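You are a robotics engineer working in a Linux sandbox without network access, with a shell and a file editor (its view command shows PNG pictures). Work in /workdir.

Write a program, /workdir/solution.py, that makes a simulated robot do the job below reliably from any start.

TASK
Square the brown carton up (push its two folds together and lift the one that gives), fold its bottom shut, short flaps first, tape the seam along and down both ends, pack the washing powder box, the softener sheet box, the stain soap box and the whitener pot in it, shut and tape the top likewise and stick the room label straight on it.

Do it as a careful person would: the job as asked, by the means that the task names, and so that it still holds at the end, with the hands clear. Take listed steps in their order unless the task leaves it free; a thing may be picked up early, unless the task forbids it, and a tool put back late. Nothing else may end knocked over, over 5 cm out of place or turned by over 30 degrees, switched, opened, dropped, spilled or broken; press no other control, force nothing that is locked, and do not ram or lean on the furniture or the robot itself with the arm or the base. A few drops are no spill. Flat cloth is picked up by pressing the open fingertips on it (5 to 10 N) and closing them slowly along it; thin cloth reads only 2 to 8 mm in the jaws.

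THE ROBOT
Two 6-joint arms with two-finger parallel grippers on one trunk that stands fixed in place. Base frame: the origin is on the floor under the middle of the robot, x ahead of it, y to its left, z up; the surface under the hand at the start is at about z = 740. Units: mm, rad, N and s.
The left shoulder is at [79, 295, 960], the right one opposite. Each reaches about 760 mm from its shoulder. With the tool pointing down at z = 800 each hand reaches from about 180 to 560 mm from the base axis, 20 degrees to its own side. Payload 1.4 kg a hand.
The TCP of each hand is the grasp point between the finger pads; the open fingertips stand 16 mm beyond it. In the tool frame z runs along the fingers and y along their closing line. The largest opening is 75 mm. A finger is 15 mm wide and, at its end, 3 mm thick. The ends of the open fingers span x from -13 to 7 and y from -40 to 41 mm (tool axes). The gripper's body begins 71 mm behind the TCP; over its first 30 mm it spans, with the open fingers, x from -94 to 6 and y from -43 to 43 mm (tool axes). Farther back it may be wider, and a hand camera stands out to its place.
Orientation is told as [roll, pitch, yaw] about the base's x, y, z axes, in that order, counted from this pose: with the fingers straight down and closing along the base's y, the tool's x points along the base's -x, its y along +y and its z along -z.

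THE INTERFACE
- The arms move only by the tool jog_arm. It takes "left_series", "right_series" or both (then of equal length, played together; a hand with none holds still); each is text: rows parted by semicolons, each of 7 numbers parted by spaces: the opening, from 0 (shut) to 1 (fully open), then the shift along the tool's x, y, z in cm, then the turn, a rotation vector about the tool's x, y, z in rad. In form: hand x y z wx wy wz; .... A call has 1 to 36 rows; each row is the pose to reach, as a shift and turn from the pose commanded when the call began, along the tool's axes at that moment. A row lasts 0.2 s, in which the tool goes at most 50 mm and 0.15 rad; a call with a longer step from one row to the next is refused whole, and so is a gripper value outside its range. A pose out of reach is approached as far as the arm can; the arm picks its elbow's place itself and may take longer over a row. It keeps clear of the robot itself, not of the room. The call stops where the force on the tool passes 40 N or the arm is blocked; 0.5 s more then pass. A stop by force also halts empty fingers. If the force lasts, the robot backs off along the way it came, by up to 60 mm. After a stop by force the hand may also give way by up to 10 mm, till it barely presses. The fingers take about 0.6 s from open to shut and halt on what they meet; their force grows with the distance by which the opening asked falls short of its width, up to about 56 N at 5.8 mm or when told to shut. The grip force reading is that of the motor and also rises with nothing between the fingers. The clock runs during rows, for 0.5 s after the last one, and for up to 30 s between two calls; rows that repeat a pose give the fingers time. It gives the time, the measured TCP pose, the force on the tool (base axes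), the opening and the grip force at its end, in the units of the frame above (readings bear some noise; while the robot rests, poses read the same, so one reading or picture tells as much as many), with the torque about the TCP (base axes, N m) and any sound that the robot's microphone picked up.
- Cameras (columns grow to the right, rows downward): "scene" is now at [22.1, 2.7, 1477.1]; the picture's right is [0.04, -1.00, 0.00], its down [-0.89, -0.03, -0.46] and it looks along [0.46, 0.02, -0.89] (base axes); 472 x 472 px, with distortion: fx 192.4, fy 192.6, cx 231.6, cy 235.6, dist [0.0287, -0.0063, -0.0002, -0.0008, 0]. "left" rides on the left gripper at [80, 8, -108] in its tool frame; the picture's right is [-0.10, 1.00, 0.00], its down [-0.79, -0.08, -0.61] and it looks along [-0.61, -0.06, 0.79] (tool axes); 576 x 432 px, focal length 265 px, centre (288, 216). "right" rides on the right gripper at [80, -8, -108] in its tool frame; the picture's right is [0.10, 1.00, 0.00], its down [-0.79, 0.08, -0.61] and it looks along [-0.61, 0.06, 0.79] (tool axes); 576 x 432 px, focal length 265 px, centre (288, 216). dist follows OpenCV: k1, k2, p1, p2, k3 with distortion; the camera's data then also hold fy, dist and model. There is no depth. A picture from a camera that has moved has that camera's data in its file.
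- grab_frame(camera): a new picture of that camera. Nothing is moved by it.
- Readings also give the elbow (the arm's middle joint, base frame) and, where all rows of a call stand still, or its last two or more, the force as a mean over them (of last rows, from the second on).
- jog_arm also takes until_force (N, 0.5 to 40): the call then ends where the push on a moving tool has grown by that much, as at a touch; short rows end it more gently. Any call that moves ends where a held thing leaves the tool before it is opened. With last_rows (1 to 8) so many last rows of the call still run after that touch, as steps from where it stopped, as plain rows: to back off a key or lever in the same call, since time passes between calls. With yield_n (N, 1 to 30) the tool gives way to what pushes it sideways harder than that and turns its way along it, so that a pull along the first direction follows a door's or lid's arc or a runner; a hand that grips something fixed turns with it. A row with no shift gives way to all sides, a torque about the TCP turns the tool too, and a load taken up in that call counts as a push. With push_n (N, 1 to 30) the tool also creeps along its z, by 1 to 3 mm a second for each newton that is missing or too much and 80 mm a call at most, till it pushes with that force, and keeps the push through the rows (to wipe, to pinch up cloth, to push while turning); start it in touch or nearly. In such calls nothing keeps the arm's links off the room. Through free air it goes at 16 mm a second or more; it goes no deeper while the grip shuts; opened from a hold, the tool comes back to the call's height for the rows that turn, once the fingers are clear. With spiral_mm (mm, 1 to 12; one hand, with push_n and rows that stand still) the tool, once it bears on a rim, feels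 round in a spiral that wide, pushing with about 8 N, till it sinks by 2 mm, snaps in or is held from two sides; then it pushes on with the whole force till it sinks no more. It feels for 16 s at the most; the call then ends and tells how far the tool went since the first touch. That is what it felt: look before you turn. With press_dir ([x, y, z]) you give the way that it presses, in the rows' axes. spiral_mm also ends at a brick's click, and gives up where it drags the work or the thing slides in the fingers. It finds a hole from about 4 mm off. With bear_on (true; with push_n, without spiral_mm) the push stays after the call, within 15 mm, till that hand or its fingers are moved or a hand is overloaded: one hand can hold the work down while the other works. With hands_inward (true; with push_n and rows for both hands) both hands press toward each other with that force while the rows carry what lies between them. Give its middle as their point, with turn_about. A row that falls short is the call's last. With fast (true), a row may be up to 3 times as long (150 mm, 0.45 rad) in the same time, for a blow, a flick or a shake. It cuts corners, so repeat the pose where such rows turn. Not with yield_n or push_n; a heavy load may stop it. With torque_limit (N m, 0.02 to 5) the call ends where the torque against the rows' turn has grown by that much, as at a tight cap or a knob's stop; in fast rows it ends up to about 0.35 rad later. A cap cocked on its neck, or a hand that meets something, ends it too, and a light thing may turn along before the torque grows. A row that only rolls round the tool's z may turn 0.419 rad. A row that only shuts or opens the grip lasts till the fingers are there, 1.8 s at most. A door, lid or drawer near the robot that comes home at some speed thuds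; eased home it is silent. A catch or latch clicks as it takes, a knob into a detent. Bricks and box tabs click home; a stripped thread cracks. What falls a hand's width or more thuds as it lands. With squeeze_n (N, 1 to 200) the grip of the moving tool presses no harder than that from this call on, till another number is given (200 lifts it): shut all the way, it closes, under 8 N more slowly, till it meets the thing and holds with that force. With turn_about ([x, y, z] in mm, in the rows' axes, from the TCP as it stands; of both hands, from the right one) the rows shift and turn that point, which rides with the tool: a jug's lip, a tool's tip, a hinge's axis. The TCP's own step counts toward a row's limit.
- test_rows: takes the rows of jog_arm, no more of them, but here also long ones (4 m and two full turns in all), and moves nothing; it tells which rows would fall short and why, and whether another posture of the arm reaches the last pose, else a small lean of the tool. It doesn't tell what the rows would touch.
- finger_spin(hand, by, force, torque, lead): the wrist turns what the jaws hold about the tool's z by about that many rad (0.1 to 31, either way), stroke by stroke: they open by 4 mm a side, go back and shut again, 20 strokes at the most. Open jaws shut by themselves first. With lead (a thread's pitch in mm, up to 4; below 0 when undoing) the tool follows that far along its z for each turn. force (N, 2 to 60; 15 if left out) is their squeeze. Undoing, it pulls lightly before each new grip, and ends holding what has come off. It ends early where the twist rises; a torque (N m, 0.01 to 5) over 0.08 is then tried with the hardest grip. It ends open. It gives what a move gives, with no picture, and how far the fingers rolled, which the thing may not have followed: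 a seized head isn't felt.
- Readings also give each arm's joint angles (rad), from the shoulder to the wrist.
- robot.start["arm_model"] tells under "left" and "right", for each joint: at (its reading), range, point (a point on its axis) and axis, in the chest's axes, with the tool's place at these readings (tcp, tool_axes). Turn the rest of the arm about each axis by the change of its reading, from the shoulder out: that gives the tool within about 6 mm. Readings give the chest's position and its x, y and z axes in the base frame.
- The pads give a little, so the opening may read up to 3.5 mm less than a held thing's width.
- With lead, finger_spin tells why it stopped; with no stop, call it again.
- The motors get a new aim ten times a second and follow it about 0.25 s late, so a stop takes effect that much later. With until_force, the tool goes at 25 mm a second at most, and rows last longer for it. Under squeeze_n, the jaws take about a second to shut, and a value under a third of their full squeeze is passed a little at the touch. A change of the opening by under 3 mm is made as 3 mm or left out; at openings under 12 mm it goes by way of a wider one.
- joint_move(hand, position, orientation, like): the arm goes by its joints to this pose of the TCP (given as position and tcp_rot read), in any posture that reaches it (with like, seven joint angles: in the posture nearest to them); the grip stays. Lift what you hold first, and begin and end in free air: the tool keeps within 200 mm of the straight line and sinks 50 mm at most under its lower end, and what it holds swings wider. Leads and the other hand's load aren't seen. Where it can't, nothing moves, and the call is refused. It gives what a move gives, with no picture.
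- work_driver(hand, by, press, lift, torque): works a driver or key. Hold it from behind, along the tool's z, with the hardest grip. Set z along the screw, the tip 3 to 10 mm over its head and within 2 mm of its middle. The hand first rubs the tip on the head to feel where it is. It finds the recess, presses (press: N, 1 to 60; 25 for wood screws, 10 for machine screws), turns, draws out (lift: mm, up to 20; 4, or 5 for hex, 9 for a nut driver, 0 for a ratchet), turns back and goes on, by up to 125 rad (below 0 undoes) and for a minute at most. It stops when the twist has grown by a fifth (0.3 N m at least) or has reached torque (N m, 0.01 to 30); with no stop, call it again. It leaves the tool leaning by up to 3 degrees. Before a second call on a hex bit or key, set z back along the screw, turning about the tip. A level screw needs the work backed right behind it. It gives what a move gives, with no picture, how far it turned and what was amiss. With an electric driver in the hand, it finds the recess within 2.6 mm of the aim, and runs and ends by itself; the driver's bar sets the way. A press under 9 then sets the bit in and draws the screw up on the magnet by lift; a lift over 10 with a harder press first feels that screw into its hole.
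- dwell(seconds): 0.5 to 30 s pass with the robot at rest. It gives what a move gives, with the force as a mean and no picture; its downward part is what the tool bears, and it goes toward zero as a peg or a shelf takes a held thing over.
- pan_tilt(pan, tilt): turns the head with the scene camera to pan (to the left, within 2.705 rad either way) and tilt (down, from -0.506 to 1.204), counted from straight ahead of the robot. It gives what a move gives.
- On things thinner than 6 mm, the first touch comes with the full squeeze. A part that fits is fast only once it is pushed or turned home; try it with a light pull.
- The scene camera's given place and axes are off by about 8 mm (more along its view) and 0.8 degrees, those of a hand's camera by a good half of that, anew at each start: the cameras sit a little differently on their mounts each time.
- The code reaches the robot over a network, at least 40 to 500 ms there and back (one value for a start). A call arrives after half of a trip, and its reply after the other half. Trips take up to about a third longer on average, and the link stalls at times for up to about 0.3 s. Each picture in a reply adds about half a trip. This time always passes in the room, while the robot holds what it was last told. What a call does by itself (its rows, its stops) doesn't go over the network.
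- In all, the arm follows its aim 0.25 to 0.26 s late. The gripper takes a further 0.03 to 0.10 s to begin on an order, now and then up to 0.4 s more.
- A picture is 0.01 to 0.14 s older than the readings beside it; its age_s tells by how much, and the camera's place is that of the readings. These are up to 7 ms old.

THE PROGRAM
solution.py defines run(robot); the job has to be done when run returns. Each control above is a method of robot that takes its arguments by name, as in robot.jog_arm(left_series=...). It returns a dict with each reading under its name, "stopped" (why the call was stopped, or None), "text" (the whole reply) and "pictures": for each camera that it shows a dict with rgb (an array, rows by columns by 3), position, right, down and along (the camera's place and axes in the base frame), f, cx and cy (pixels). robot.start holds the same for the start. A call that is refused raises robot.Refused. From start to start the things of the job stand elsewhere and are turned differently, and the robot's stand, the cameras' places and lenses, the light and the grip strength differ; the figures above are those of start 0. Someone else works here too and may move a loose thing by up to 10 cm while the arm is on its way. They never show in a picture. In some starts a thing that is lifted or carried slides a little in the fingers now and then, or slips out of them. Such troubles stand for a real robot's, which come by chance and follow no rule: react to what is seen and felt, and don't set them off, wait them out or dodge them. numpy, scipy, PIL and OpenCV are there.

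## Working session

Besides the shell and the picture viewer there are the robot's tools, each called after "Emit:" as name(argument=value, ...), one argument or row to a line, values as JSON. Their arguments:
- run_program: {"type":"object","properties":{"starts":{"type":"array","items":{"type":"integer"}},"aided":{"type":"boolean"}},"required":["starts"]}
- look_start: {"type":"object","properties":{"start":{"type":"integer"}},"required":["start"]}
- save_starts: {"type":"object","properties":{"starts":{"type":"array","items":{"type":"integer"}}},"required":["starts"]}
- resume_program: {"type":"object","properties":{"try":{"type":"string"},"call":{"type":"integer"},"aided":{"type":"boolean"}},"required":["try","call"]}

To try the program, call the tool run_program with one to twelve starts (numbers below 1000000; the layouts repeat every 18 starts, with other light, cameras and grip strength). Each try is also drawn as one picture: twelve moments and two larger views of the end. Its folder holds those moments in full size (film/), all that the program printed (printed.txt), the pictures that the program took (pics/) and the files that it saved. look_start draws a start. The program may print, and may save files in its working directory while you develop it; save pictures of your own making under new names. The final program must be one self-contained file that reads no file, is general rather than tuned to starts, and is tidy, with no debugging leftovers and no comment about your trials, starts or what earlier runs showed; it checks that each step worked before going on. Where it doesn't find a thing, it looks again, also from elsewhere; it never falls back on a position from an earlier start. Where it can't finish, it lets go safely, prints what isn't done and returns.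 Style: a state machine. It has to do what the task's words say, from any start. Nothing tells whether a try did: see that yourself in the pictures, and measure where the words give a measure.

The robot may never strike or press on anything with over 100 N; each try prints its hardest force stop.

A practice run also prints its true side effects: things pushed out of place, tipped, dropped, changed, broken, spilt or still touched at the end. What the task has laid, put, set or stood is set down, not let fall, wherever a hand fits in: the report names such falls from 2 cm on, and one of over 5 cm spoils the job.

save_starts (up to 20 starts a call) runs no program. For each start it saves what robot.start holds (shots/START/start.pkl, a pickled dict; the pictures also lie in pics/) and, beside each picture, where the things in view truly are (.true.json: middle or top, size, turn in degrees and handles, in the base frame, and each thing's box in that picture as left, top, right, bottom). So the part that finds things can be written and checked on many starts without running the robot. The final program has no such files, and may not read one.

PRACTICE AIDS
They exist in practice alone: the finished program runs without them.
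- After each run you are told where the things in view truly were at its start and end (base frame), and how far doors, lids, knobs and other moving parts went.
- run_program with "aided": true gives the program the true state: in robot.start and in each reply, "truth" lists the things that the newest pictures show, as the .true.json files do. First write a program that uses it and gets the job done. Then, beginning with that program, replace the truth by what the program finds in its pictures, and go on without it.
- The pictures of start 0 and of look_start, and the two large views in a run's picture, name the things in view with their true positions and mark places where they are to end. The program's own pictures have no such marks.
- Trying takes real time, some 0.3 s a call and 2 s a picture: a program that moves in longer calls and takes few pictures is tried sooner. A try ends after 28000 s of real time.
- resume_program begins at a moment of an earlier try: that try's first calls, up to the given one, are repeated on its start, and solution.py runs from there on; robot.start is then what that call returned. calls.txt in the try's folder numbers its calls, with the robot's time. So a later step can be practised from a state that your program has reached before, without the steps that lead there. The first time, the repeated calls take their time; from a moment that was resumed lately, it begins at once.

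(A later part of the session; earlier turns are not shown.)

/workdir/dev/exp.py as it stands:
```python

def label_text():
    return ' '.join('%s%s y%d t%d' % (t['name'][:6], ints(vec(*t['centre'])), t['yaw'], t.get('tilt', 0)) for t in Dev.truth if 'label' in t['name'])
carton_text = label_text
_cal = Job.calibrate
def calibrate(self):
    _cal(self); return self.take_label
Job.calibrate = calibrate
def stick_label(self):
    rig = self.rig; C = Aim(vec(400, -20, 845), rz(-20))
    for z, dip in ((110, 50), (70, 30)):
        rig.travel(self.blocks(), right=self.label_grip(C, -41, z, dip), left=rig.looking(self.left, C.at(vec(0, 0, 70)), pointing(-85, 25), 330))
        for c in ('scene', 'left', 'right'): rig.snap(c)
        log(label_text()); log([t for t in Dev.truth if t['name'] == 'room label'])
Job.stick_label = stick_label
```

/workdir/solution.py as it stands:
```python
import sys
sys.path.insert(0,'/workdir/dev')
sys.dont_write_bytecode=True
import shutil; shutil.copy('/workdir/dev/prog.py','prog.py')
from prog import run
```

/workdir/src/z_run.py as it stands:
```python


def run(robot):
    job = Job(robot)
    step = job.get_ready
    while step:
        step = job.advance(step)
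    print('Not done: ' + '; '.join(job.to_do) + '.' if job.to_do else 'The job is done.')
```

```bash
cd /workdir && cat src/c_rig.py src/f_turn.py
```

```text
# ---------------------------------------------------------------- the robot

ROW_SHIFT, ROW_TURN, ROWS_PER_CALL = 48.0, 0.145, 36
HEAD_TILT = 1.1
ARM_MARGIN = 35


class Rig:
    """Moves both arms in true coordinates and takes pictures with the true camera poses."""

    def __init__(self, robot):
        self.robot = robot
        self.left, self.right = Arm('left', 1, robot.start), Arm('right', -1, robot.start)
        self.arms = {'left': self.left, 'right': self.right}
        self.scene_error = np.zeros(6)
        self.whites = {}
        self.fixed = [PLATFORM, MAST]
        self.heard = Counter()
        self.unsure = set()
        self.settings = {}

    def call(self, control, **arguments):
        try:
            reply = getattr(self.robot, control)(**arguments)
        except self.robot.Refused as refusal:
            raise Trouble(f'{control} was refused: {refusal}')
        if 'left_position' in reply:
            for arm in self.arms.values():
                arm.read(reply)
        for line in reply['text'].split('\n'):
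            if line.startswith('heard'):
                self.heard.update(line.replace(',', ' ').split()[1:])
        return reply

    def wait(self, seconds):
        self.call('dwell', seconds=seconds)

    def move(self, pace=40, rows=1, hold=1, gliding=False, **aims):
        """Go straight from aim to aim, by at most pace mm a row and in at least so many rows for each.

        The jaws go to their new opening at once or, gliding, along with the hand.
        """
        aims = {name: way if isinstance(way, list) else [way] for name, way in aims.items()}
        last = {name: self.arms[name].aim for name in aims}
        for name in aims:
            self.arms[name].extra = np.zeros(3)
        steps = []
        for targets in zip(*aims.values()):
            targets = {name: replace(aim, gap=last[name].gap) if aim.gap is None else aim
                       for name, aim in zip(aims, targets)}
            count = max([rows] + [int(np.ceil(max(norm(aim.p - last[name].p) / pace,
                                                  norm(to_rotvec(last[name].R.T @ aim.R)) / 0.12)))
                                  for name, aim in targets.items()])
            steps += [{name: last[name].towards(aim, (k + 1) / count, gliding) for name, aim in targets.items()}
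                      for k in range(count)]
            last = targets
        self.play(steps + steps[-1:] * hold)

    def play(self, steps):
        """Send steps, each a dict of aims, as rows."""
        for step in steps:
            for name, aim in step.items():
                if joints_for(self.arms[name].side, aim.p, aim.R)[1] < -0.12:
                    raise Trouble(f'the {name} hand cannot reach {np.round(aim.p)}')
        for _ in range(8):
            steps = self.send(steps)
            if not steps:
                return
        raise Trouble('the arms keep stopping')

    def send(self, steps):
        """Play steps and give back those that are left after a harmless stop."""
        arms = [self.arms[name] for name in steps[0]]
        rows, last = [], [Aim(*arm.sent) for arm in arms]
        for index, step in enumerate(steps):
            poses = [Aim(*arm.command(step[arm.name]), step[arm.name].gap) for arm in arms]
            count = int(max(max(norm(b.p - a.p) / ROW_SHIFT, norm(to_rotvec(a.R.T @ b.R)) / ROW_TURN)
                            for a, b in zip(last, poses))) + 1
            rows += [(index, [a.towards(b, (k + 1) / count) for a, b in zip(last, poses)]) for k in range(count)]
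            last = poses
        for first in range(0, len(rows), ROWS_PER_CALL):
            part = rows[first:first + ROWS_PER_CALL]
            series = {}
            for i, arm in enumerate(arms):
                p, R = arm.sent
                series[arm.name + '_series'] = '; '.join(
                    ' '.join(f'{value:.5f}' for value in (min(1, poses[i].gap / OPEN), *((poses[i].p - p) @ R / 10),
                                                          *to_rotvec(R.T @ poses[i].R))) for _, poses in part)
            reply = self.call('jog_arm', **series, **self.settings)
            self.settings = {}
            for arm, pose in zip(arms, part[-1][1]):
                arm.sent, arm.aim = (pose.p, pose.R), steps[part[-1][0]][arm.name]
            if 'out of reach' in reply['text']:
                self.unsure.update(arm.name for arm in arms)
            if reply['stopped']:
                for arm in arms:
                    arm.start_afresh(arm.aim.gap)
                    self.unsure.add(arm.name)
                if 'left the tool' not in reply['text']:
                    raise Trouble(f'the arm was stopped: {reply["stopped"]}')
                row = int(reply['text'].split('stopped in row ')[1].split()[0].strip(':;,'))
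                return steps[part[min(row, len(part)) - 1][0]:]
        return []

    def grip(self, arm, force=200):
        """Shut a hand where it is, with no more than that force from now on."""
        self.settings = dict(squeeze_n=force)
        self.move(rows=6, **{arm.name: replace(arm.aim, gap=PINCH)})

    def track(self, rows=2, pressing=False, beside=(), **aims):
        """Go to aims, making up for the distance by which each hand has lagged; gives the worst lag.

        A hand that is pressing lags along its force for a good reason. Aims beside them are sent as they are.
        """
        extras = {name: self.arms[name].extra for name in aims}
        self.move(rows=rows, hold=0, gliding=True, **dict(beside),
                  **{name: aim.shifted(extras[name]) for name, aim in aims.items()})
        worst = 0
        for name, aim in aims.items():
            arm, force = self.arms[name], aim.load[:3]
            lag = aim.at(arm.work_point) - arm.now().at(arm.work_point)
            if pressing and force.any():
                lag -= unit(force) * (lag @ unit(force))
            arm.extra = np.clip(extras[name] + 0.6 * lag, -30, 30)
            worst = max(worst, norm(lag))
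        return worst

    def follow(self, repeats=0, rows=2, pressing=False, patience=0, holder=None, **aims):
        """Track aims one after another. Where the hands lag, the last one is repeated, and with patience any.

        A holder is the hand that keeps the work in place. It gives under the push, and the aims go along with it.
        """
        stations, beside, drift = list(zip(*aims.values())), {}, np.zeros(3)
        held = holder.staying() if holder else None
        for targets in stations:
            last = targets is stations[-1] and repeats
            for _ in range(1 + (repeats if last else patience)):
                if holder:
                    force = held.load[:3] - 0.6 * targets[0].load[:3] * (1, 1, 0)
                    beside = {holder.name: put(held.at(TIP), held.R, held.gap, force)}
                lag = self.track(rows, pressing, beside, **{name: aim.shifted(drift) for name, aim in zip(aims, targets)})
                if holder:
                    drift = (holder.now().at(TIP) - held.at(TIP)) * (1, 1, 0)
                if max(lag, 0.8 * norm(drift)) > 32:
                    raise Trouble('something is in the way of a hand')
                if lag < (3 if last else 8):
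                    break
        return drift

    def resync(self, arm):
        """Make sure which pose the robot takes as commanded."""
        self.call('joint_move', hand=arm.name, position=arm.told[0].tolist(), orientation=arm.told[1].tolist(),
                  like=np.insert(arm.q, 2, 0).tolist())
        self.unsure.discard(arm.name)

    def route(self, arm, stations, count):
        """Aims along straight lines in joint angles."""
        angles = np.array([joints_for(arm.side, aim.p, aim.R)[0] for aim in stations])
        way = np.r_[0, np.cumsum(np.abs(np.diff(angles, axis=0) * (2.5, 2.5, 2, 1, 1, 1)).max(1) + 1e-6)]
        count = count or max(2, int(way[-1] / 0.11) + 1)
        return [Aim(*chain(arm.side, vec(*(np.interp(s, way, column) for column in angles.T)))[2:], stations[-1].gap)
                for s in np.linspace(0, way[-1], count + 1)[1:]]

    def plan(self, goals, blocks):
        """Routes that keep clear of the blocks and of the other arm, and by how much they fall short of that."""
        blocks = self.fixed + blocks
        starts = {name: arm.aim.slack() for name, arm in self.arms.items()}

        def rooms(step):
            poses = {**starts, **step}
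            apart = ball_gap(*(self.arms[name].balls(poses[name]) for name in poses)) - ARM_MARGIN
            return [apart] + [self.arms[name].room(aim, blocks) for name, aim in step.items()]

        needed = np.minimum(25, np.minimum(rooms({name: starts[name] for name in goals}), rooms(goals)) - 4)
        best = None
        for rise, fall, aside in ((0, 0, 0), (70, 0, 0), (0, 70, 0), (70, 70, 0), (60, 60, 110), (140, 140, 0),
                                  (120, 120, 200), (0, 120, 200), (120, 0, 200)):
            stations = {}
            for name, goal in goals.items():
                out = EY * self.arms[name].side * aside
                stations[name] = [starts[name], starts[name].shifted(UP * rise + out * (rise > 0)),
                                  goal.shifted(UP * fall + out * (fall > 0)), goal]
            count = max(len(self.route(self.arms[name], way, 0)) for name, way in stations.items())
            routes = {name: self.route(self.arms[name], way, count) for name, way in stations.items()}
            spare = min((rooms(dict(zip(routes, step))) - needed).min() for step in zip(*routes.values()))
            if best is None or spare > best[0]:
                best = spare, routes
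            if spare >= 0:
                break
        return best

    def travel(self, blocks, **goals):
        """Bring hands through free air to their goals."""
        for name in self.unsure & set(goals):
            arm = self.arms[name]
            arm.start_afresh(arm.aim.gap)
            self.resync(arm)
        spare, routes = self.plan(goals, blocks)
        if spare < -12 and len(goals) > 1:
            for name in sorted(goals, key=lambda n: -self.plan({n: goals[n]}, blocks)[0]):
                self.travel(blocks, **{name: goals[name]})
        elif spare < -20:
            raise Trouble(f'no free way for the {list(goals)[0]} hand')
        else:
            self.move(pace=45, **routes)

    def snap(self, camera):
        """A picture as the robot gives it, with the robot's own parts marked."""
        view = View(self.call('grab_frame', camera=camera)['pictures'][camera])
        if camera == 'scene':
            view.mounted = view.position, view.axes
            seen = view.nudged(self.scene_error)
        else:
            arm = self.arms[camera]
            _, _, p, R = chain(arm.side, arm.q)
            view.angles = arm.q - PLAY * arm.way
            view.mounted = (view.position - p) @ R, R.T @ view.axes
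            seen = self.hand_view(arm, view, arm.offset, arm.mount)
        solids = [grid(np.linspace(-100, 150, 6), np.linspace(-425, 425, 30), (860, 890))]
        for arm in self.arms.values():
            now = arm.now()
            solids += arm.hand_parts(now)[:4 if arm.name == camera else 5]
            for link in arm.link_balls(now).reshape(3, 7, 4)[:0 if arm.name == camera else 3]:
                solids.append((link[:, None, :3] + link[:, None, 3:] * grid(*[(-0.8, 0.8)] * 3)).reshape(-1, 3))
        seen.hide(solids, 2 if camera == 'scene' else 6)
        seen.white = self.whites.get(camera, seen.white)
        return seen

    @staticmethod
    def hand_view(arm, view, offset, mount):
        _, _, p, R = chain(arm.side, view.angles + offset)
        return view.posed(p + R @ view.mounted[0], R @ view.mounted[1]).nudged(mount)

    @staticmethod
    def looking(arm, target, R, distance, angle=17):
        """The aim that shows a target to the hand's camera, clear of the fingers."""
        return put(target, R, OPEN, point=arm.camera() + distance * vec(-sin(angle), 0, cos(angle)))

    def parked(self, name):
        side = self.arms[name].side
        return Aim(vec(230, 480 * side, 1000), tool(0, 0, 40 * side))


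    # ------------------------------------------------------------ turning the carton over

    def look_at_carton(self, skew=0.01):
        """Find the carton from above, near to where it was or else farther off."""
        view = self.rig.snap('scene')
        for reach in (1, 4):
            steps = np.arange(-reach, reach + 1)
            carton, fit = self.see_carton([view], self.carton, (20, 20, 10, 0.01 if self.packed else skew),
                                          grid(30 * steps, 30 * steps, 12 * steps, [0]))
            if fit.good(0.35) and norm(carton.centre - self.carton.centre) < 45 * reach:
                self.carton = carton
                return
        raise Trouble('the carton is not as it should be')

    def clamp(self, place, yaw, out=0, force=0):
        """The shut fingers of both hands on the long walls. They only hold there if they are nearly level."""
        aims = {}
        for name, arm in self.rig.arms.items():
            side = rz(yaw) @ EY * arm.side
            R = rz(yaw) @ ry(-60) @ frame(vec(0, -arm.side * cos(24), -sin(24)), UP) @ rz(10 * arm.side)
            aims[name] = put(place + side * (SHORT / 2 + 6 + out), R, CLOSED, -force * side)
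        return aims

    def tip_over(self):
        """Lift the carton's near end between both hands, and roll it over its far flap onto its far end."""
        rig = self.rig
        self.park('right')
        self.look_at_carton()
        axle, yaw = vec(-55, 0, -2), self.carton.yaw
        start, edge = self.carton.at(*axle), vec(LONG / 2 + CARD, 0, TABLE - STANDING)
        goal = vec(430, self.spot[1], TABLE + edge[0])
        foot = goal + ry(90) @ edge

        def rolled(angle, lift):
            return self.clamp(foot + ry(angle) @ (axle - edge) + lift * UP, -3, 0, CLAMP_FORCE)

        rig.travel(self.blocks(), **self.clamp(start + 70 * UP, yaw, 60))
        rig.move(hold=0, **self.clamp(start, yaw, 30))
        rig.follow(1, **{name: [aim] for name, aim in self.clamp(start, yaw, 10).items()})
        for aims in (*(self.clamp(start + rise * UP, yaw, 0, CLAMP_FORCE) for rise in (0, 30, 60, 80, 100)),
                     rolled(58, 14), rolled(50, 6), *(rolled(angle, -5) for angle in (54, 63, 72, 81, 90))):
            rig.track(rows=4, pressing=True, **aims)
        end = foot + ry(90) @ (axle - edge)
        rig.move(rows=4, hold=0, **self.clamp(end, -3, 5))
        rig.move(rows=3, hold=0, **self.clamp(end + 10 * UP, -3, 70))
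        self.stand_back()
        return self.check_turn

    def check_turn(self):
        """Go on from the way that the carton lies, which its dark mouth tells: on its end, upright or bottom up."""
        view, shut, rim = self.rig.snap('scene'), (90, 90, 90, 90), HEIGHT / 2 + FLAP

        def find(x, z, R):
            return self.see_carton([view], Carton(vec(x, self.spot[1], TABLE + z), R, lower=shut), (20, 20, 10, 0.01),
                                   grid(range(-90, 91, 30), range(-60, 61, 30), (-12, 0, 12), [0]))

        def light(*axes):
            return view.light(self.carton.centre + grid(*axes) @ self.carton.R.T)

        self.carton, fit = find(430, LONG / 2 + CARD, rz(-3) @ ry(-90))
        if fit.good(0.35) and light((65, 80), (-40, 0, 40), [rim]) < 0.6 * light([LONG / 2], (-50, 50), (0, 50, 100)):
            return self.turn_upright
        self.carton, fit = find(420, LID, LEVEL)
        if fit.good(0.35) and light((-60, 0, 60), (-45, 0, 45), [rim]) < 0.6:
            return self.hold_far_flap
        self.carton = Carton(vec(*self.carton.centre[:2], STANDING), self.carton.R, upper=shut)
        raise Trouble('the carton did not turn over')

    def turn_upright(self):
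        """Take the carton by its upper flap and set it down on its taped bottom."""
        rig, tube = self.rig, self.carton
        self.take_upper_flap(tube)
        place = self.free_place(vec(420, -20), (10, 40), [(-140, -115, 125, 115)])
        upright = replace(tube, centre=vec(*place, TABLE + LID), R=rz(-15))
        self.swing_up(tube, replace(upright, centre=upright.centre + 35 * UP))
        rig.move(pace=15, right=self.flap_pinch(upright, PINCH))
        self.carton = upright
        self.look_at_carton()
        return self.bend_near_flap_out

    def hold_far_flap(self):
        """Take hold of the far flap of the upright carton."""
        rig, self.pinched_at = self.rig, 10
        rig.settings = dict(squeeze_n=200)
        self.stand_back('left')
        self.look_at_carton()
        self.pinch_far_flap()
        self.look_into_carton()
        return self.fold_short_top_flaps if self.packed else self.bend_near_flap_out

    def bend_near_flap_out(self):
        """Bend the near flap outward, so that the hand's camera has room over the carton."""
        rig = self.rig
        rig.travel(self.blocks(), left=self.over_flap(NEAR, 35, 105, CLOSED, -8))
        rig.move(left=self.over_flap(NEAR, 30, 56, CLOSED, -8), hold=0)
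        way = [self.over_flap(NEAR, inward, up, CLOSED, -8, 6, -force) for inward, up, force in
               ((8, 56, 0), (-10, 55, 2), (-26, 49, 3), (-39, 39, 4), (-49, 24, 4), (-54, 6, 4), (-54, -12, 4))]
        self.work_against(self.right, way, repeats=1)
        rig.wait(3)
        rig.move(pace=25, left=[self.over_flap(NEAR, -45, 35, CLOSED, -8), self.over_flap(NEAR, -20, 105, CLOSED, -8)])
        self.carton = replace(self.carton, upper=(-55, 0, 0, 0))
        self.let_go_of_flap()
        self.park('right')
        self.look_into_carton()
        if self.carton.upper[NEAR] > -35:
            raise Trouble('the near flap sprang back')
        return self.pick_good
```

```bash
cd /workdir && cat src/g_pack.py; cat src/a_core.py
```

```text
    # ------------------------------------------------------------ packing

    def look_into_carton(self):
        """Find the open carton as the left hand sees it."""
        rig = self.rig
        rig.travel(self.blocks(), left=rig.looking(self.left, self.carton.at(-30, 0, 50), tool(0, -15, -25), 330))
        views = [rig.snap('left'), rig.snap('scene')]
        carton, fit = self.see_carton(views, self.carton, (15, 15, 6, 0.01),
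                                      grid((-30, 0, 30), (-30, 0, 30), (-10, 0, 10), [0]), [NEAR])
        if not fit.good(0.3):
            raise Trouble('the open carton is not as it should be')
        self.carton = carton
        return views

    def see_good(self, view, good):
        """Where a good lies in a picture: x, y and yaw, or None."""
        def scene(x):
            pose = good.lying(*x)
            return [(view, placed([good.top()], pose.p, pose.R), (PRINTED, good.colour))]

        length, width, height = good.size
        for points in view.patches(good.colour, TABLE + height, 0.06 * length * width)[:3]:
            guess = np.r_[points.mean(0)[:2], 0]
            for step, turns in ((12, range(-90, 90, 15)), (3, (-8, -4, 0, 4, 8))):
                shifts = np.arange(-3, 4) * step
                guess = best_overlap(scene, guess + grid(shifts, shifts, [0] if good.round else turns))
            fit = fit_outlines(scene, guess, (8, 8, 6), (3, 3) if view.from_above else (10, 6, 4, 3))
            if fit.good(0.4, 6):
                return fit.x
        return None

    def find_good(self, good):
        """Find a good, and note where the others that are left lie."""
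        def see(view):
            self.places.update({other: self.see_good(view, other) for other in GOODS[len(self.packed):]
                                if self.places.get(other) is None})
            return self.places[good]

        self.park('left')
        self.places.clear()
        self.search(good.name, see, self.left, ((380, 330), (560, 300), (420, 120)))

    def grip_for(self, good, place):
        """The hold across a good that the arm reaches and that leans most nearly as it must in the carton."""
        blocks = self.rig.fixed + [TABLE_TOP, self.carton.bulk()]
        others = []
        for other, spot in self.places.items():
            if other not in (good, *self.packed) and spot is not None:
                pose = other.lying(*spot)
                others.append(Block(pose.p, pose.R, vec(*other.size) / 2))
        tips = good.lying(*place).at(UP * (good.size[2] / 2 - (22 if good.round else 16)))
        options = []
        for turn, lean, roll in grid(range(0, 360, 20 if good.round else 180), range(-47, 24, 5), (0, -8, 8, -16, 16)):
            Y = rz(place[2] + turn)
            aim = put(tips + Y @ EX * (good.size[0] - good.size[1]) / 5, Y @ tool(roll, lean),
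                      min(OPEN, good.size[1] + 22))
            options.append((abs(lean - PACK_LEAN) + 2 * abs(roll) + abs(wrap(place[2] + turn + 20)) / 30, aim))
        options.sort(key=lambda option: option[0])
        for berth in (24, 13):
            for _, aim in options:
                if (self.left.room(aim, blocks) > 4 and self.left.room(aim.shifted(25 * UP), blocks + others) > 4
                        and self.left.room(aim.shifted(70 * UP), blocks + others) > 10
                        and PLATFORM.distance(np.vstack(self.left.hand_parts(aim))).min() > berth):
                    return aim
        raise Trouble(f'the {good.name} is out of reach')

    def pick_good(self):
        """Take the next good from where it lies."""
        rig, good = self.rig, GOODS[len(self.packed)]
        if self.places.get(good) is None:
            self.find_good(good)
        for _ in range(3):
            guess = self.places[good]
            aim = self.grip_for(good, guess)
            looks = [aim.shifted(rise * UP + aim.R @ vec(back, 0, -25), gap=OPEN)
                     for rise, back in ((70, 22), (85, 10), (100, 0))]
            rig.travel(self.blocks(), left=max(looks, key=lambda look: min(20, self.left.room(look, rig.fixed))))
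            place = self.places[good] = self.see_good(rig.snap('left'), good)
            if place is None:
                raise Trouble(f'the {good.name} is not where it was')
            if norm(place[:2] - guess[:2]) < 25 and abs(wrap(place[2] - guess[2], 180)) < 20:
                break
        aim = self.grip_for(good, place)
        rig.move(pace=25, hold=0, left=aim.shifted(35 * UP))
        rig.follow(2, left=[aim.shifted(25 * UP), aim])
        rig.grip(self.left, GOODS_SQUEEZE)
        hand, pose = self.left.now(), good.lying(*place)
        ahead = np.cross(hand.R[:, 1], UP)
        self.good_hold = hold = hand.inverse().carry(Aim(pose.p, frame(np.cross(ahead, hand.R[:, 1]), ahead)))
        hold.p[1] = 0
        self.left.carry(hold.p + good.corners() @ hold.R.T, 1.0, hold.p)
        self.places[good] = None
        self.check_holding(good)
        rig.move(pace=20, left=self.left.aim.shifted(70 * UP))
        self.check_holding(good)
        return self.stow_good

    def check_holding(self, good):
        if abs(self.left.width - good.size[1] + 1) > 6:
            self.left.carry()
            raise Trouble(f'the {good.name} is not in the hand')

    def stow_good(self):
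        """Put the good into the carton: two lie side by side out of the far flap's way, and two on them."""
        rig, good, hold = self.rig, GOODS[len(self.packed)], self.good_hold
        carton, (aside, under) = self.carton, good.seat
        lean = np.clip(np.degrees(np.arcsin(hold.R[0, 2])), -12 - under / 6, -7)

        def over(rise, gap=PINCH, press=0):
            high = ramp(rise + under, 90, 225)
            R = carton.R @ rx(np.sign(aside) * 12) @ tool(0, lean + (-30 - lean) * high)
            foot = carton.at(-14 - 23 * high, aside * (1 - 0.6 * ramp(rise, 45, 100)),
                             under + rise - FLOOR)
            depth = (R @ hold.p)[2] - (self.left.carried @ R.T)[:, 2].min()
            return put(foot + depth * UP, R, gap, -press * UP, hold.p)

        rig.travel(self.blocks(), left=over(225 - under))
        self.check_holding(good)
        rig.move(pace=25, hold=0, left=[over(160 - under), over(100)])
        rig.follow(1, left=[over(70), over(45)])
        rig.follow(left=[over(22, press=0.5), over(8, press=1), over(0, press=3)], rows=3, pressing=True)
        self.check_holding(good)
        way_out = [over(rise, good.size[1] + 9) for rise in (0, 45, 100, 160 - under, 225 - under)]
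        self.left.carry()
        rig.move(rows=3, left=replace(self.left.now(), gap=way_out[0].gap))
        rig.move(pace=25, hold=0, left=way_out[1:])
        return self.check_good

    def check_good(self):
        """Count the good as packed if its colour shows in the carton's mouth."""
        good, area = GOODS[len(self.packed)], 0
        for view in self.look_into_carton():
            mouth = placed([oblong(-LONG / 2, -SHORT / 2, LONG / 2, SHORT / 2, LID + 16)], self.carton.centre,
                           self.carton.R)
            pixels = view.share(good.colour)[view.paint(mouth) > view.hidden] > 0.42
            area += pixels.sum() * (view.depth(self.carton.centre) / view.focal[0]) ** 2
        if area > 1200:
            self.packed.append(good)
        if len(self.packed) < len(GOODS):
            return self.pick_good
        self.finish('packing the four goods')
        return self.hold_far_flap

    # ------------------------------------------------------------ shutting the top

    def fold_short_top_flaps(self):
        """The goods leave no room to crease the near flap, which therefore springs back part of the way."""
        self.fold_near_flap(FOLD_FROM_OUTSIDE)
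        self.fold_far_flap()
        self.leave_short_flaps(58)
        return self.fold_right_top_flap

    def fold_right_top_flap(self):
        """Fold one long flap, while the left hand keeps the near flap down and the carton in its place."""
        rig = self.rig

        def over(up, force=0):
            return put(self.carton.flap_point(LEFT, 0, up, -62), self.carton.R @ tool(0, -8), 64, -force * UP)

        way = self.on_long_flap('right', LONG_FOLD)
        rig.travel([LOW_THINGS] + self.carton.panels(), left=over(100), right=way.pop(0))
        rig.move(pace=25, hold=0, left=over(50))
        rig.follow(1, left=[over(30), over(12, 3), over(-5, 4)])
        self.pinch_flap(self.left)
        self.work_against(self.left, way, patience=1)
        self.work_against(self.left, self.on_long_flap('right', LONG_HOLDING), pressing=True)
        free = replace(self.left.now(), gap=45)
        rig.move(rows=3, hold=0, left=free)
        rig.move(pace=25, hold=0, left=free.shifted(105 * UP))
        self.carton = replace(self.carton, upper=(90, 90, 90, 0))
        return self.fold_left_top_flap

    def hold_right_top_flap(self):
        """Press the right long flap down again."""
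        self.look_at_carton()
        way = self.on_long_flap('right', ((30, 90, 0), (42, 45, 0), (48, 22, 5)) + LONG_HOLDING)
        self.rig.travel([LOW_THINGS] + self.carton.panels(), right=way.pop(0))
        self.rig.follow(pressing=True, right=way)
        return self.fold_left_top_flap

    def fold_left_top_flap(self):
        """Fold the other long flap, while the right hand presses on the first one."""
        way = self.on_long_flap('left', LONG_FOLD)
        self.rig.travel([LOW_THINGS] + self.carton.panels(), left=way.pop(0))
        self.work_against(self.right, way, patience=1, repeats=1)
        return self.leave_long_flaps()
"""Square, fold, tape, pack, shut, tape and label a carton with two arms.

Lengths are in mm, forces in N, joint angles in rad and all other angles in degrees.
"""
import copy
import itertools
from collections import Counter
from dataclasses import dataclass, field, replace

import cv2
import numpy as np
from scipy.ndimage import gaussian_filter1d, map_coordinates


class Trouble(Exception):
    """A step did not do what it should."""


# ---------------------------------------------------------------- geometry

def vec(*values):
    return np.array(values, float)


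def unit(v):
    return np.asarray(v, float) / np.linalg.norm(v)


def norm(v):
    return float(np.linalg.norm(v))


def ramp(value, start, end):
    """0 up to start, 1 from end on, linear between."""
    return min(1.0, max(0.0, (value - start) / (end - start)))


def wrap(degrees, period=360):
    return (degrees + period / 2) % period - period / 2


def cos(degrees):
    return np.cos(np.radians(degrees))


def sin(degrees):
    return np.sin(np.radians(degrees))


def heading(v):
    return float(np.degrees(np.arctan2(v[1], v[0])))


def rx(a):
    c, s = cos(a), sin(a)
    return np.array([[1, 0, 0], [0, c, -s], [0, s, c]])


def ry(a):
    c, s = cos(a), sin(a)
    return np.array([[c, 0, s], [0, 1, 0], [-s, 0, c]])


def rz(a):
    c, s = cos(a), sin(a)
    return np.array([[c, -s, 0], [s, c, 0], [0, 0, 1]])


def from_rotvec(w):
    return cv2.Rodrigues(np.asarray(w, float))[0]


def to_rotvec(R):
    return cv2.Rodrigues(np.ascontiguousarray(R))[0].ravel()


def frame(z, x):
    """Axes with the given z and an x as near to the given one as can be."""
    z = unit(z)
    x = unit(x - z * (x @ z))
    return np.column_stack([x, np.cross(z, x), z])


def grid(*axes):
    return np.array(list(itertools.product(*axes)), float)


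EX, EY, UP = np.eye(3)
LEVEL = np.eye(3)
DOWN = np.diag([-1.0, 1.0, -1.0])
TABLE = 740.0


def tool(roll=0, pitch=0, yaw=0):
    return rz(yaw) @ ry(pitch) @ rx(roll) @ DOWN


def pointing(azimuth, dip, roll=0):
    """Tool axes with the fingers towards azimuth and dip below level; roll 0 has the camera below."""
    return rz(azimuth) @ ry(dip - 90) @ DOWN @ rz(roll)


# ---------------------------------------------------------------- arms

JOINT_LOW = vec(-2.58, -1.535, 0.035, -1.535, 0.035, -2.059)
JOINT_HIGH = vec(3.019, 2.059, 3.054, 1.535, 3.106, 2.059)
STIFFNESS = vec(80, 80, 80, 11, 11, 11)
FRICTION = vec(7, 17, 18, 18, 17, 19) / 1000
PLAY = vec(3, 1, 0, 0, 2, 2.7) / 1000
UPPER_ARM, FOREARM, FOREARM_RISE, WRIST_DROP = 264, 245, 60, 74
WRIST_TO_TCP = vec(44, 0, 166.3)
TIP = vec(0, 0, 16)
OPEN, CLOSED, PINCH = 75.0, 1.5, 0.0


def finger(gap, side=1):
    """The end of one finger's pad in the tool frame."""
    return vec(0, side * gap / 2, 16)


def chain(side, q):
    """The joints' places and axes, the TCP and the tool's axes at joint angles q."""
    a = np.degrees(q)
    swing = rz(-side * a[0])
    base = vec(60, 300 * side, 960)
    shoulder = base + 20 * swing[:, 0]
    elbow = shoulder + swing @ ry(a[1]) @ vec(0, 0, UPPER_ARM)
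    fore = elbow + swing @ ry(a[1] + a[2] - 90) @ vec(FOREARM, 0, FOREARM_RISE)
    link = swing @ ry(a[1] + a[2] + a[3] - 180)
    wrist = fore - WRIST_DROP * link[:, 2]
    hand = link @ rx(side * (a[4] - 90))
    R = hand @ rz(side * a[5]) @ DOWN
    places = np.array([base, shoulder, elbow, fore, wrist, wrist])
    axes = np.array([-side * UP, swing[:, 1], swing[:, 1], swing[:, 1], side * link[:, 0], side * hand[:, 2]])
    return places, axes, wrist + R @ WRIST_TO_TCP, R


def joints_for(side, p, R):
    """Joint angles for a tool pose, and how far they stay from their limits."""
    wrist = p - R @ WRIST_TO_TCP - vec(60, 300 * side, 960)
    swing = heading(wrist)
    local = rz(-swing) @ R
    tilt = np.arcsin(np.clip(local[1, 2], -1, 1))
    pitch = np.arctan2(-local[0, 2], -local[2, 2])
    rest = (ry(np.degrees(pitch)) @ rx(np.degrees(tilt))).T @ local @ DOWN
    out = np.hypot(wrist[0], wrist[1]) - 20 + WRIST_DROP * np.sin(pitch)
    up = wrist[2] + WRIST_DROP * np.cos(pitch)
    span, lower = np.hypot(out, up), np.hypot(FOREARM, FOREARM_RISE)
    bend = np.arccos(np.clip((span ** 2 - UPPER_ARM ** 2 - lower ** 2) / (2 * UPPER_ARM * lower), -1, 1))
    shoulder = np.arctan2(out, up) - np.arctan2(lower * np.sin(bend), UPPER_ARM + lower * np.cos(bend))
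    elbow = bend - np.arctan2(FOREARM, FOREARM_RISE)
    q = vec(-side * np.radians(swing), shoulder, elbow + np.pi / 2, pitch - shoulder - elbow + np.pi / 2,
            side * tilt + np.pi / 2, side * np.arctan2(rest[1, 0], rest[0, 0]))
    return q, min((q - JOINT_LOW).min(), (JOINT_HIGH - q).min(), (UPPER_ARM + lower - span) / 60)


@dataclass
class Aim:
    """A pose of the TCP, an opening (None keeps it) and the force and torque that the hand exerts."""
    p: np.ndarray
    R: np.ndarray
    gap: float = None
    load: np.ndarray = field(default_factory=lambda: np.zeros(6))

    def at(self, point):
        return self.p + self.R @ point

    def shifted(self, by, **changes):
        return replace(self, p=self.p + by, **changes)

    def slack(self, **changes):
        return replace(self, load=np.zeros(6), **changes)

    def carry(self, local):
        """A pose that is given in this one's frame."""
        return Aim(self.at(local.p), self.R @ local.R, local.gap)

    def inverse(self):
        return Aim(-self.p @ self.R, self.R.T)

    def towards(self, other, t, gliding=False):
        R = self.R @ from_rotvec(to_rotvec(self.R.T @ other.R) * t)
        gap = self.gap + (other.gap - self.gap) * t if gliding else other.gap
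        return Aim(self.p + (other.p - self.p) * t, R, gap, self.load + (other.load - self.load) * t)


def put(place, R, gap=None, force=(0, 0, 0), point=TIP):
    """The aim that has a point of the tool at a place, pushing there with a force."""
    lever = R @ point
    return Aim(place - lever, R, gap, np.r_[force, np.cross(lever / 1000, force)])


class Arm:
    """One arm: its calibration, and the commands that make its soft joints go where they should."""

    def __init__(self, name, side, reading):
        self.name, self.side = name, side
        self.offset, self.mount = np.zeros(6), np.zeros(6)
        self.friction = FRICTION.copy()
        self.way = np.zeros(6)
        self.extra = np.zeros(3)
        self.taken_at = None
        self.carry()
        self.read(reading)
        self.start_afresh(self.width)

    def carry(self, points=np.zeros((0, 3)), weight=0.0, weight_at=np.zeros(3), work_point=TIP):
        """Note what the hand holds, in the tool's frame."""
        self.carried, self.weight, self.weight_at, self.work_point = points, weight, weight_at, work_point
        self.taken_at = (self.taken_at or self.aim) if len(points) else None

    def read(self, reading):
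        self.q = np.delete(reading[self.name + '_joint angles'], 2)
        self.told = vec(*reading[self.name + '_position']), vec(*reading[self.name + '_tcp_rot'])
        self.width = reading[self.name + '_grip_width']
        self.force = vec(*reading[self.name + '_wrist_force'])

    def start_afresh(self, gap):
        """Take the pose that is read as the one that is commanded."""
        self.sent = self.told[0], tool(*np.degrees(self.told[1]))
        self.aim = replace(self.now(), gap=gap)
        self.turned_at = self.q + self.offset

    def now(self):
        _, _, p, R = chain(self.side, self.q + self.offset - PLAY * self.way)
        return Aim(p, R, self.width)

    def staying(self):
        """The aim that keeps the hand where it is, bearing down as it does but pushing no other way."""
        return put(self.now().at(TIP), self.aim.R, self.aim.gap, self.aim.load[2] * UP)

    def command(self, aim):
        """The pose to ask for so that the hand truly gets to the aim, against load and friction."""
        q = joints_for(self.side, aim.p, aim.R)[0]
        places, axes, _, _ = chain(self.side, q)
        moments = (np.cross(aim.p - places, aim.load[:3]) / 1000 + aim.load[3:]
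                   + np.cross(aim.at(self.weight_at) - places, self.weight * UP) / 1000)
        q = q + (axes * moments).sum(1) / STIFFNESS
        gone = q - self.turned_at
        moved = (gone * self.way > 0) | (np.abs(gone) > 0.003)
        self.way = np.where(moved, np.sign(gone), self.way)
        self.turned_at = np.where(moved, q, self.turned_at)
        q = q - self.offset + (0.9 * self.friction + PLAY) * self.way
        return chain(self.side, np.clip(q, JOINT_LOW + 0.005, JOINT_HIGH - 0.005))[2:]

    def camera(self):
        return vec(80, 8 * self.side, -108)

    def hand_parts(self, aim):
        """Convex sets of points that enclose the fingers, the body, the wrist and the camera."""
        half = (self.width if aim.gap is None else aim.gap) / 2
        parts = [FINGER * (1, s, 1) + (0, s * half, 0) for s in (1, -1)]
        parts += [BODY, WRIST, CAMERA_BOX + self.camera()]
        if len(self.carried):
            parts.append(self.carried)
        return [aim.p + part @ aim.R.T for part in parts]

    def link_balls(self, aim):
        q = joints_for(self.side, aim.p, aim.R)[0]
        places = chain(self.side, q)[0]
        return np.vstack([np.column_stack([np.linspace(places[i], places[i + 1], 7), np.full(7, radius)])
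                          for i, radius in ((1, 42), (2, 36), (3, 36))])

    def balls(self, aim):
        """The arm as balls: x, y, z and radius. The part at the shoulder is left out."""
        hand = np.vstack(self.hand_parts(aim))
        return np.vstack([self.link_balls(aim)[3:], np.column_stack([hand, np.zeros(len(hand))])])

    def room(self, aim, blocks):
        """How freely the arm holds an aim: the least of its clearances and joint margins, in mm."""
        balls = self.balls(aim)
        gaps = [(block.distance(balls[:, :3]) - balls[:, 3]).min() for block in blocks]
        return min([150 * joints_for(self.side, aim.p, aim.R)[1]] + gaps)


FINGER = np.array([(x, y, z) for z in (16, 5, -12, -30, -55, -71) for k in [min(1, (16 - z) / 71)]
                   for x in (7, -3 - 27 * k, -13 - 52 * k) for y in (0, 3 + 22 * k)])
BODY = grid((-94, -44, 6), (-43, 0, 43), (-101, -86, -71))
WRIST = np.array([(-44 + 33 * cos(a), 33 * sin(a), z) for a in range(0, 360, 45) for z in (-120, -145, -170, -195)])
CAMERA_BOX = np.vstack([grid((-15, 15), (-15, 15), (-28, 0)) @ ry(-38).T, [(-25, 0, -10), (-50, 0, -17)]])


@dataclass
class Block:
    """A box that the arms keep away from."""
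    centre: np.ndarray
    R: np.ndarray
    half: np.ndarray

    @staticmethod
    def between(low, high):
        low, high = vec(*low), vec(*high)
        return Block((low + high) / 2, LEVEL, (high - low) / 2)

    def distance(self, points):
        d = np.abs((points - self.centre) @ self.R) - self.half
        return np.linalg.norm(np.maximum(d, 0), axis=1) + np.minimum(d.max(1), 0)


PLATFORM = Block.between((-300, -430, 600), (152, 430, 892))
MAST = Block.between((-85, -35, 890), (5, 35, 1600))
TABLE_TOP = Block.between((0, -900, 600), (1200, 900, TABLE))
LOW_THINGS = Block.between((0, -900, 600), (1200, 900, TABLE + 75))


def ball_gap(a, b):
    return (np.linalg.norm(a[:, None, :3] - b[None, :, :3], axis=2) - a[:, None, 3] - b[None, :, 3]).min()
```

```bash
cd /workdir && cat src/b_see.py | sed -n 215,420p; cat tmp/tip.py; cat dev/ed.py; cat runs/132_start18/marks.txt | tr '\n' ' '
```

```text
def best_overlap(scene, candidates):
    """The candidate whose faces cover most of their colour and least else."""
    def gain(x):
        total = 0.0
        for view, faces, colour in scene(x):
            inside = (view.paint(faces) > view.hidden)
            total += (view.share(colour)[inside] - 0.5).sum() / view.focal[0] ** 2
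        return total
    return max(candidates, key=gain)


def fingertips(views):
    """The pixels of the two open fingertips, which stay dark in all pictures of one hand's camera."""
    brightest = np.max([view.rgb.mean(2) for view in views], axis=0)
    tips = []
    for left in (175, 321):
        window = brightest[150:225, left:left + 80]
        dark = window < (np.percentile(window, 70) + np.percentile(window, 4)) / 2
        labels = cv2.connectedComponents(dark.astype(np.uint8))[1]
        rows, columns = np.nonzero(labels == np.bincount(labels[-1], dark[-1]).argmax())
        tips.append((left + columns[rows <= rows.min() + 3].mean(), 150 + rows.min()))
    return np.array(tips)


# ---------------------------------------------------------------- shapes

LONG, SHORT, HEIGHT, FLAP, CARD = 220.0, 150.0, 96.0, 75.0, 3.3
NEAR, FAR, RIGHT, LEFT = range(4)


def placed(faces, origin, R):
    return [origin + face @ R.T for face in faces]


def strip(half, y0, z0, y1, z1):
    return np.array([(-half, y0, z0), (half, y0, z0), (half, y1, z1), (-half, y1, z1)])


FLAT_TOP = [strip(120, 182.5, 7.5, 36, 12.5), strip(123.5, 36, 12.5, -184, 12.5)]


def flat_faces(x, y, yaw):
    """The upper side of the flat carton; its short wall lies on the left."""
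    return placed(FLAT_TOP, vec(x, y, TABLE), rz(yaw))


def disc(centre, radius, z):
    return np.array([centre + (radius * cos(a), radius * sin(a), z) for a in range(0, 360, 15)])


def oblong(x0, y0, x1, y1, z):
    return np.array([(x0, y0, z), (x1, y0, z), (x1, y1, z), (x0, y1, z)], float)


def prism(top, depth):
    bottom = top - depth * UP
    return [top, bottom] + [np.array([top[i - 1], top[i], bottom[i], bottom[i - 1]]) for i in range(len(top))]


# The gun's x runs from its handle towards its roller, its z across the tape.
ROLLER, HUB, GUN_LEVEL = vec(141.5, -50.5, 0), vec(35.5, 8.5, 0), TABLE + 29
GUN_FACES = {RED: [disc(HUB, 37, 23.5)] + prism(oblong(-152, -27.7, -27, -6.3, 17.5), 35),
             ORANGE: prism(disc(HUB, 54, 24), 48)}
GUN_POINTS = np.vstack([disc(centre, radius, z)[::2] for centre, radius in ((HUB, 54), (ROLLER, 12)) for z in (-29, 29)]
                       + [grid((-153, -93, -33), (-29, -5), (-17, 17))])


def gun_scene(views, gun):
    return [(view, placed(faces, gun.p, gun.R), colour) for view in views for colour, faces in GUN_FACES.items()]


def lying_gun(x, y, yaw):
    return Aim(vec(x, y, GUN_LEVEL), rz(yaw))


# The label's x runs along it, from the end that overhangs its feeder.
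LABEL_LENGTH, LABEL_LEVEL = 114.0, TABLE + 75
LABEL = oblong(-57, -38, 57, 38, 0)
LABEL_BODY, LABEL_HEADER = grid((-50, -25, 0, 25), (-31, 31), [0]), grid((42, 50), (-28, 0, 28), [0])
FEEDER_RIM = np.vstack([grid((-15, 20, 55), (-46, 46), [0]), grid([66], (-25, 25), [0])])
FEEDER_SIDES = np.vstack([grid((-15, 25, 60), [55], (-30, -55)), grid([-28], (-10, 35), [-62])])


def lying_label(x, y, yaw, rise=0):
    return Aim(vec(x, y, LABEL_LEVEL + rise), rz(yaw))


def label_scene(views, label):
    return [(view, placed([LABEL], label.p, label.R), PAPER) for view in views]


def label_likeness(view, places, yaw):
    """How much each of these places looks like a white label with a teal header on a dark feeder."""
    def seen(image, spots, outside):
        points = (places[:, None] + spots @ rz(yaw).T).reshape(-1, 3)
        values = np.where(view.sees(points), view.sample(image, view.project(points)), outside)
        return values.reshape(len(places), -1).mean(1)

    light = np.minimum(view.brightness(), 1.3)
    return (seen(light, LABEL_BODY, 0) - seen(light, FEEDER_RIM, 1) - seen(light, FEEDER_SIDES, 1)
            + 0.5 * seen(view.share(TEAL), LABEL_HEADER, 0))


def feeder_block(label, overhang=0):
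    return Block(label.at(vec(23 - overhang / 2, 0, -37)), label.R, vec(54 + overhang / 2, 56, 38))


@dataclass(frozen=True)
class Good:
    """A thing to be packed: its length, width and height, and the y and z of its foot's place in the carton."""
    name: str
    colour: tuple
    size: tuple
    seat: tuple

    @property
    def round(self):
        return self.size[0] == self.size[1]

    def top(self):
        x, y, z = vec(*self.size) / 2
        return disc(np.zeros(3), x, z) if self.round else oblong(-x, -y, x, y, z)

    def corners(self):
        return np.vstack([self.top(), self.top() * (1, 1, -1)])

    def lying(self, x, y, yaw):
        return Aim(vec(x, y, TABLE + 4 + self.size[2] / 2), rz(yaw))


GOODS = (Good('washing powder box', BLUE, (100, 52, 32), (35, 0)),
         Good('softener sheet box', PINK, (95, 50, 26), (-33, 0)),
         Good('stain soap box', YELLOW, (72, 46, 26), (-33, 26)),
         Good('whitener pot', GREEN, (51, 51, 40), (34, 32)))


@dataclass
class Carton:
    """The opened carton: x runs along its long walls, z along the tube, and the flaps count from straight."""
    centre: np.ndarray
    R: np.ndarray
    corner: float = 90.0
    upper: tuple = (0, 0, 0, 0)
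    lower: tuple = (0, 0, 0, 0)

    @property
    def yaw(self):
        return heading(self.R[:, 1]) - 90

    def at(self, x, y, z):
        return self.centre + self.R @ vec(x, y, z)

    def wall(self, index):
        """The middle of a wall, its outward normal and its half length along it, in the carton's axes."""
        along = vec(sin(self.corner), cos(self.corner), 0)
        sign = 1 if index in (FAR, LEFT) else -1
        if index in (NEAR, FAR):
            return sign * along * LONG / 2, sign * EX, EY * SHORT / 2
        return sign * EY * SHORT / 2, sign * np.cross(UP, along), along * LONG / 2

    def faces(self):
        faces = []
        for index in range(4):
            middle, normal, half = self.wall(index)
            rise = UP * HEIGHT / 2
            middle = middle + normal * CARD / 2
            faces.append(np.array([middle - half - rise, middle + half - rise, middle + half + rise,
                                   middle - half + rise]))
            for sign, angle in ((1, self.upper[index]), (-1, self.lower[index])):
                hinge = middle + sign * (rise + UP * CARD * sin(angle) * (index in (RIGHT, LEFT)))
                end = hinge + FLAP * (sign * UP * cos(angle) - normal * sin(angle))
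                faces.append(np.array([hinge - half, hinge + half, end + half, end - half]))
        return placed(faces, self.centre, self.R)

    def roof(self):
        """The level faces on top, which catch the light."""
        faces = self.faces()
        top = max(face[:, 2].max() for face in faces)
        return [face for face in faces if face[:, 2].min() > top - 28]

    def panels(self):
        blocks = []
        for a, b, _, d in self.faces():
            R = np.column_stack([unit(b - a), unit(d - a), unit(np.cross(b - a, d - a))])
            blocks.append(Block((b + d) / 2, R, vec(norm(b - a) / 2, norm(d - a) / 2, 1)))
        return blocks

    def bulk(self):
        points = (np.vstack(self.faces()) - self.centre) @ self.R
        low, high = points.min(0), points.max(0)
        return Block(self.centre + self.R @ (low + high) / 2, self.R, (high - low) / 2)

    def flap_point(self, index, inward, up, along=0):
        """A point given from the middle of an upper flap's hinge; along counts to the left or ahead."""
        middle, normal, half = self.wall(index)
        return self.at(*(middle - normal * (inward + CARD / 2) + UP * (HEIGHT / 2 + up) + unit(half) * along))

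    def flap_push(self, index, inward, up):
        """The direction that turns an upper flap shut at that point."""
        return self.R @ unit(-self.wall(index)[1] * up - UP * inward)

import sys; sys.path.insert(0,'/workdir/tmp'); from cal import *
prog.fit_outlines=prog._fit
class J(Job):
    def __init__(s): s.packed=[]
j=J()
def mouth_dark(v,C):
    pts=C.centre+grid((-60,0,60),(-35,0,35),[HEIGHT/2+5])@C.R.T
    return v.light(pts)
for r in ('122_start22','122_start24','122_start26','122_start28','122_start32','121_start30','121_start31'):
    n0,st,rg=state(r,'tip_over'); n1,s1,_=state(r,'turn_upright'); n2,s2,_=state(r,'bend_near_flap_out')
    V=views(r,'scene',n0+1,n1); V=[V[0],V[-1],views(r,'scene',n1+1,n2)[-1]]
    x,y=st['spot'][:2]
    H=[Carton(vec(x,y,STANDING),LEVEL,upper=(90,)*4),Carton(vec(430,y,TABLE+113),ry(-90),lower=(90,)*4),Carton(vec(420,y,TABLE+LID),LEVEL,lower=(90,)*4)]
    o=[]
    for v in V:
        G=grid(range(-90,121,30),range(-60,61,30),(-15,0,15),[0])
        c,f=prog._see(j,[v],H[1],(20,20,10,.01),G)
        mouth, top = (c.centre + grid(*axes) @ c.R.T for axes in (((65, 80), (-40, 0, 40), [HEIGHT / 2 + FLAP]), ([LONG / 2], (-50, 50), (0, 50, 100))))
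        u,g=prog._see(j,[v],H[2],(20,20,10,.01),G)
        o.append('%.2f m%.2f t%.2f  u %.2f %.2f'%(f.matched/f.expected,v.light(mouth),v.light(top),g.matched/g.expected,v.light(u.centre+grid((-60,0,60),(-45,0,45),[HEIGHT/2+FLAP])@u.R.T)))
    print(r,' | '.join(o))
def sub(f,*pairs):
    f='/workdir/src/'+f; s=open(f).read()
    for a,b in pairs:
        assert s.count(a)==1,(f,s.count(a),a)
        s=s.replace(a,b)
    open(f,'w').write(s)
def cut(f,a,b,new):
    f='/workdir/src/'+f; s=open(f).read(); i=s.index(a); j=s.index(b,i) if b else len(s)
    open(f,'w').write(s[:i]+new+s[j:])
fold_short_flaps@151 back_off@175 hold_long_flap@181 back_off@190 fold_long_flaps@194 back_off@200 hold_long_flap@204 fold_short_flaps@213 fold_long_flaps@264 back_off@270 hold_long_flap@274 fold_short_flaps@283 fold_long_flaps@328 take_gun@343 tape_far_end@355 tape_seam@376 back_off@382 lay_gun_down@386 after_taping@392 take_gun@392 tape_far_end@404 tape_seam@424 tape_near_end@450 back_off@455 lay_gun_down@460 after_taping@466 take_gun@466 tape_far_end@478 tape_seam@497 tape_near_end@526 lay_gun_down@544 after_taping@550 tip_over@550 back_off@555 check_turn@559 back_off@560 tip_over@564 check_turn@585 turn_upright@586 bend_near_flap_out@593 back_off@598 hold_far_flap@602 bend_near_flap_out@612 pick_good@629 stow_good@639 back_off@642 stow_good@647 check_good@657 pick_good@660 stow_good@672 check_good@682 pick_good@685 stow_good@694 check_good@703 pick_good@706 stow_good@715 check_good@725 hold_far_flap@728 fold_short_top_flaps@738 back_off@765 hold_long_flap@771 fold_short_top_flaps@780 fold_right_top_flap@822 back_off@835 hold_long_flap@839 fold_short_top_flaps@849 fold_right_top_flap@891 back_off@904 hold_long_flap@908 back_off@917 hold_right_top_flap@921 fold_left_top_flap@927 back_off@931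 hold_right_top_flap@935 back_off@939 hold_right_top_flap@943 fold_left_top_flap@949 back_off@958 hold_right_top_flap@964 back_off@969 hold_right_top_flap@974 back_off@979 hold_right_top_flap@984 back_off@989 hold_right_top_flap@994 back_off@999 hold_right_top_flap@1004 back_off@1009 hold_right_top_flap@1014 back_off@1019 give_up@1024
```

```bash
cd /workdir && cat tmp/cal.py; cat dev/build.py; ls runs | tail -30; ls runs/132_start18 | head -50
```

```text
import sys,pickle,os,glob,re; sys.path.insert(0,'/workdir/dev'); os.chdir('/tmp'); sys.dont_write_bytecode=True
import prog; from prog import *
prog.LOG=open('/dev/null','w')
def load(f):
    v,truth,hands,carton,hold=pickle.load(open(f,'rb')); v.rgb=v.rgb.astype(np.float32); v.shares={}; v.truth=truth; v.hands=hands; v.carton=carton; v.n=int(f.split('view_')[1][:3]); return v
def state(r,step):
    f=sorted(glob.glob('/workdir/runs/%s/ck_*_%s.pkl'%(r,step)))[0]; name,n,st,rg=pickle.load(open(f,'rb')); return n,st,rg
def views(r,cam,a,b): return [load(f) for f in sorted(glob.glob('/workdir/runs/%s/view_*_%s.pkl'%(r,cam))) if a<=int(f.split('view_')[1][:3])<=b]
def draw(view,faces,col=(0,255,0)):
    im=np.ascontiguousarray(view.rgb[...,::-1].astype(np.uint8))
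    for q in faces: cv2.polylines(im,[np.int32(view.project(q)*8)],True,col,1,cv2.LINE_AA,3)
    return im
"""build.py [final | STOP_AT] [exp]: writes solution.py"""
import sys,glob
src=''.join(open(f).read() for f in sorted(glob.glob('/workdir/src/[a-y]_*.py')))
args=sys.argv[1:]; exp=open('/workdir/dev/exp.py').read() if 'exp' in args else ''
arg=([a for a in args if a!='exp' and ':' not in a]+[''])[0]; faults=([a for a in args if ':' in a]+[''])[0]
if arg=='final': out=src+open('/workdir/src/z_run.py').read()
else:
    open('/workdir/dev/prog.py','w').write(src+open('/workdir/dev/harness.py').read().replace('@STOP@',arg).replace('@FAULTS@',faults)+exp)
    out="import sys\nsys.path.insert(0,'/workdir/dev')\nsys.dont_write_bytecode=True\nimport shutil; shutil.copy('/workdir/dev/prog.py','prog.py')\nfrom prog import run\n"
open('/workdir/solution.py','w').write(out)
121_start24
121_start25
121_start26
121_start28
121_start29
121_start30
121_start31
121_start32
122_start18
122_start19
122_start20
122_start21
122_start22
122_start23
122_start24
122_start26
122_start27
122_start28
122_start32
122_start33
123_start18
124_start21
125_start20
126_start18
127_start21
128_start18
129_start21
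130_start18
131_start21
132_start18
calls.txt
ck_1004_hold_right_top_flap.pkl
ck_1004_hold_right_top_flap.sig
ck_1009_back_off.pkl
ck_1009_back_off.sig
ck_1014_hold_right_top_flap.pkl
ck_1014_hold_right_top_flap.sig
ck_1019_back_off.pkl
ck_1019_back_off.sig
ck_1024_give_up.pkl
ck_1024_give_up.sig
ck_175_back_off.pkl
ck_175_back_off.sig
ck_181_hold_long_flap.pkl
ck_181_hold_long_flap.sig
ck_190_back_off.pkl
ck_190_back_off.sig
ck_194_fold_long_flaps.pkl
ck_194_fold_long_flaps.sig
ck_200_back_off.pkl
ck_200_back_off.sig
ck_204_hold_long_flap.pkl
ck_204_hold_long_flap.sig
ck_213_fold_short_flaps.pkl
ck_213_fold_short_flaps.sig
ck_264_fold_long_flaps.pkl
ck_264_fold_long_flaps.sig
ck_270_back_off.pkl
ck_270_back_off.sig
ck_274_hold_long_flap.pkl
ck_274_hold_long_flap.sig
ck_283_fold_short_flaps.pkl
ck_283_fold_short_flaps.sig
ck_328_fold_long_flaps.pkl
ck_328_fold_long_flaps.sig
ck_343_take_gun.pkl
ck_343_take_gun.sig
ck_355_tape_far_end.pkl
ck_355_tape_far_end.sig
ck_376_tape_seam.pkl
ck_376_tape_seam.sig
ck_382_back_off.pkl
ck_382_back_off.sig
ck_386_lay_gun_down.pkl
ck_386_lay_gun_down.sig
ck_392_after_taping.pkl
ck_392_after_taping.sig
ck_392_take_gun.pkl
ck_392_take_gun.sig
ck_404_tape_far_end.pkl
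```

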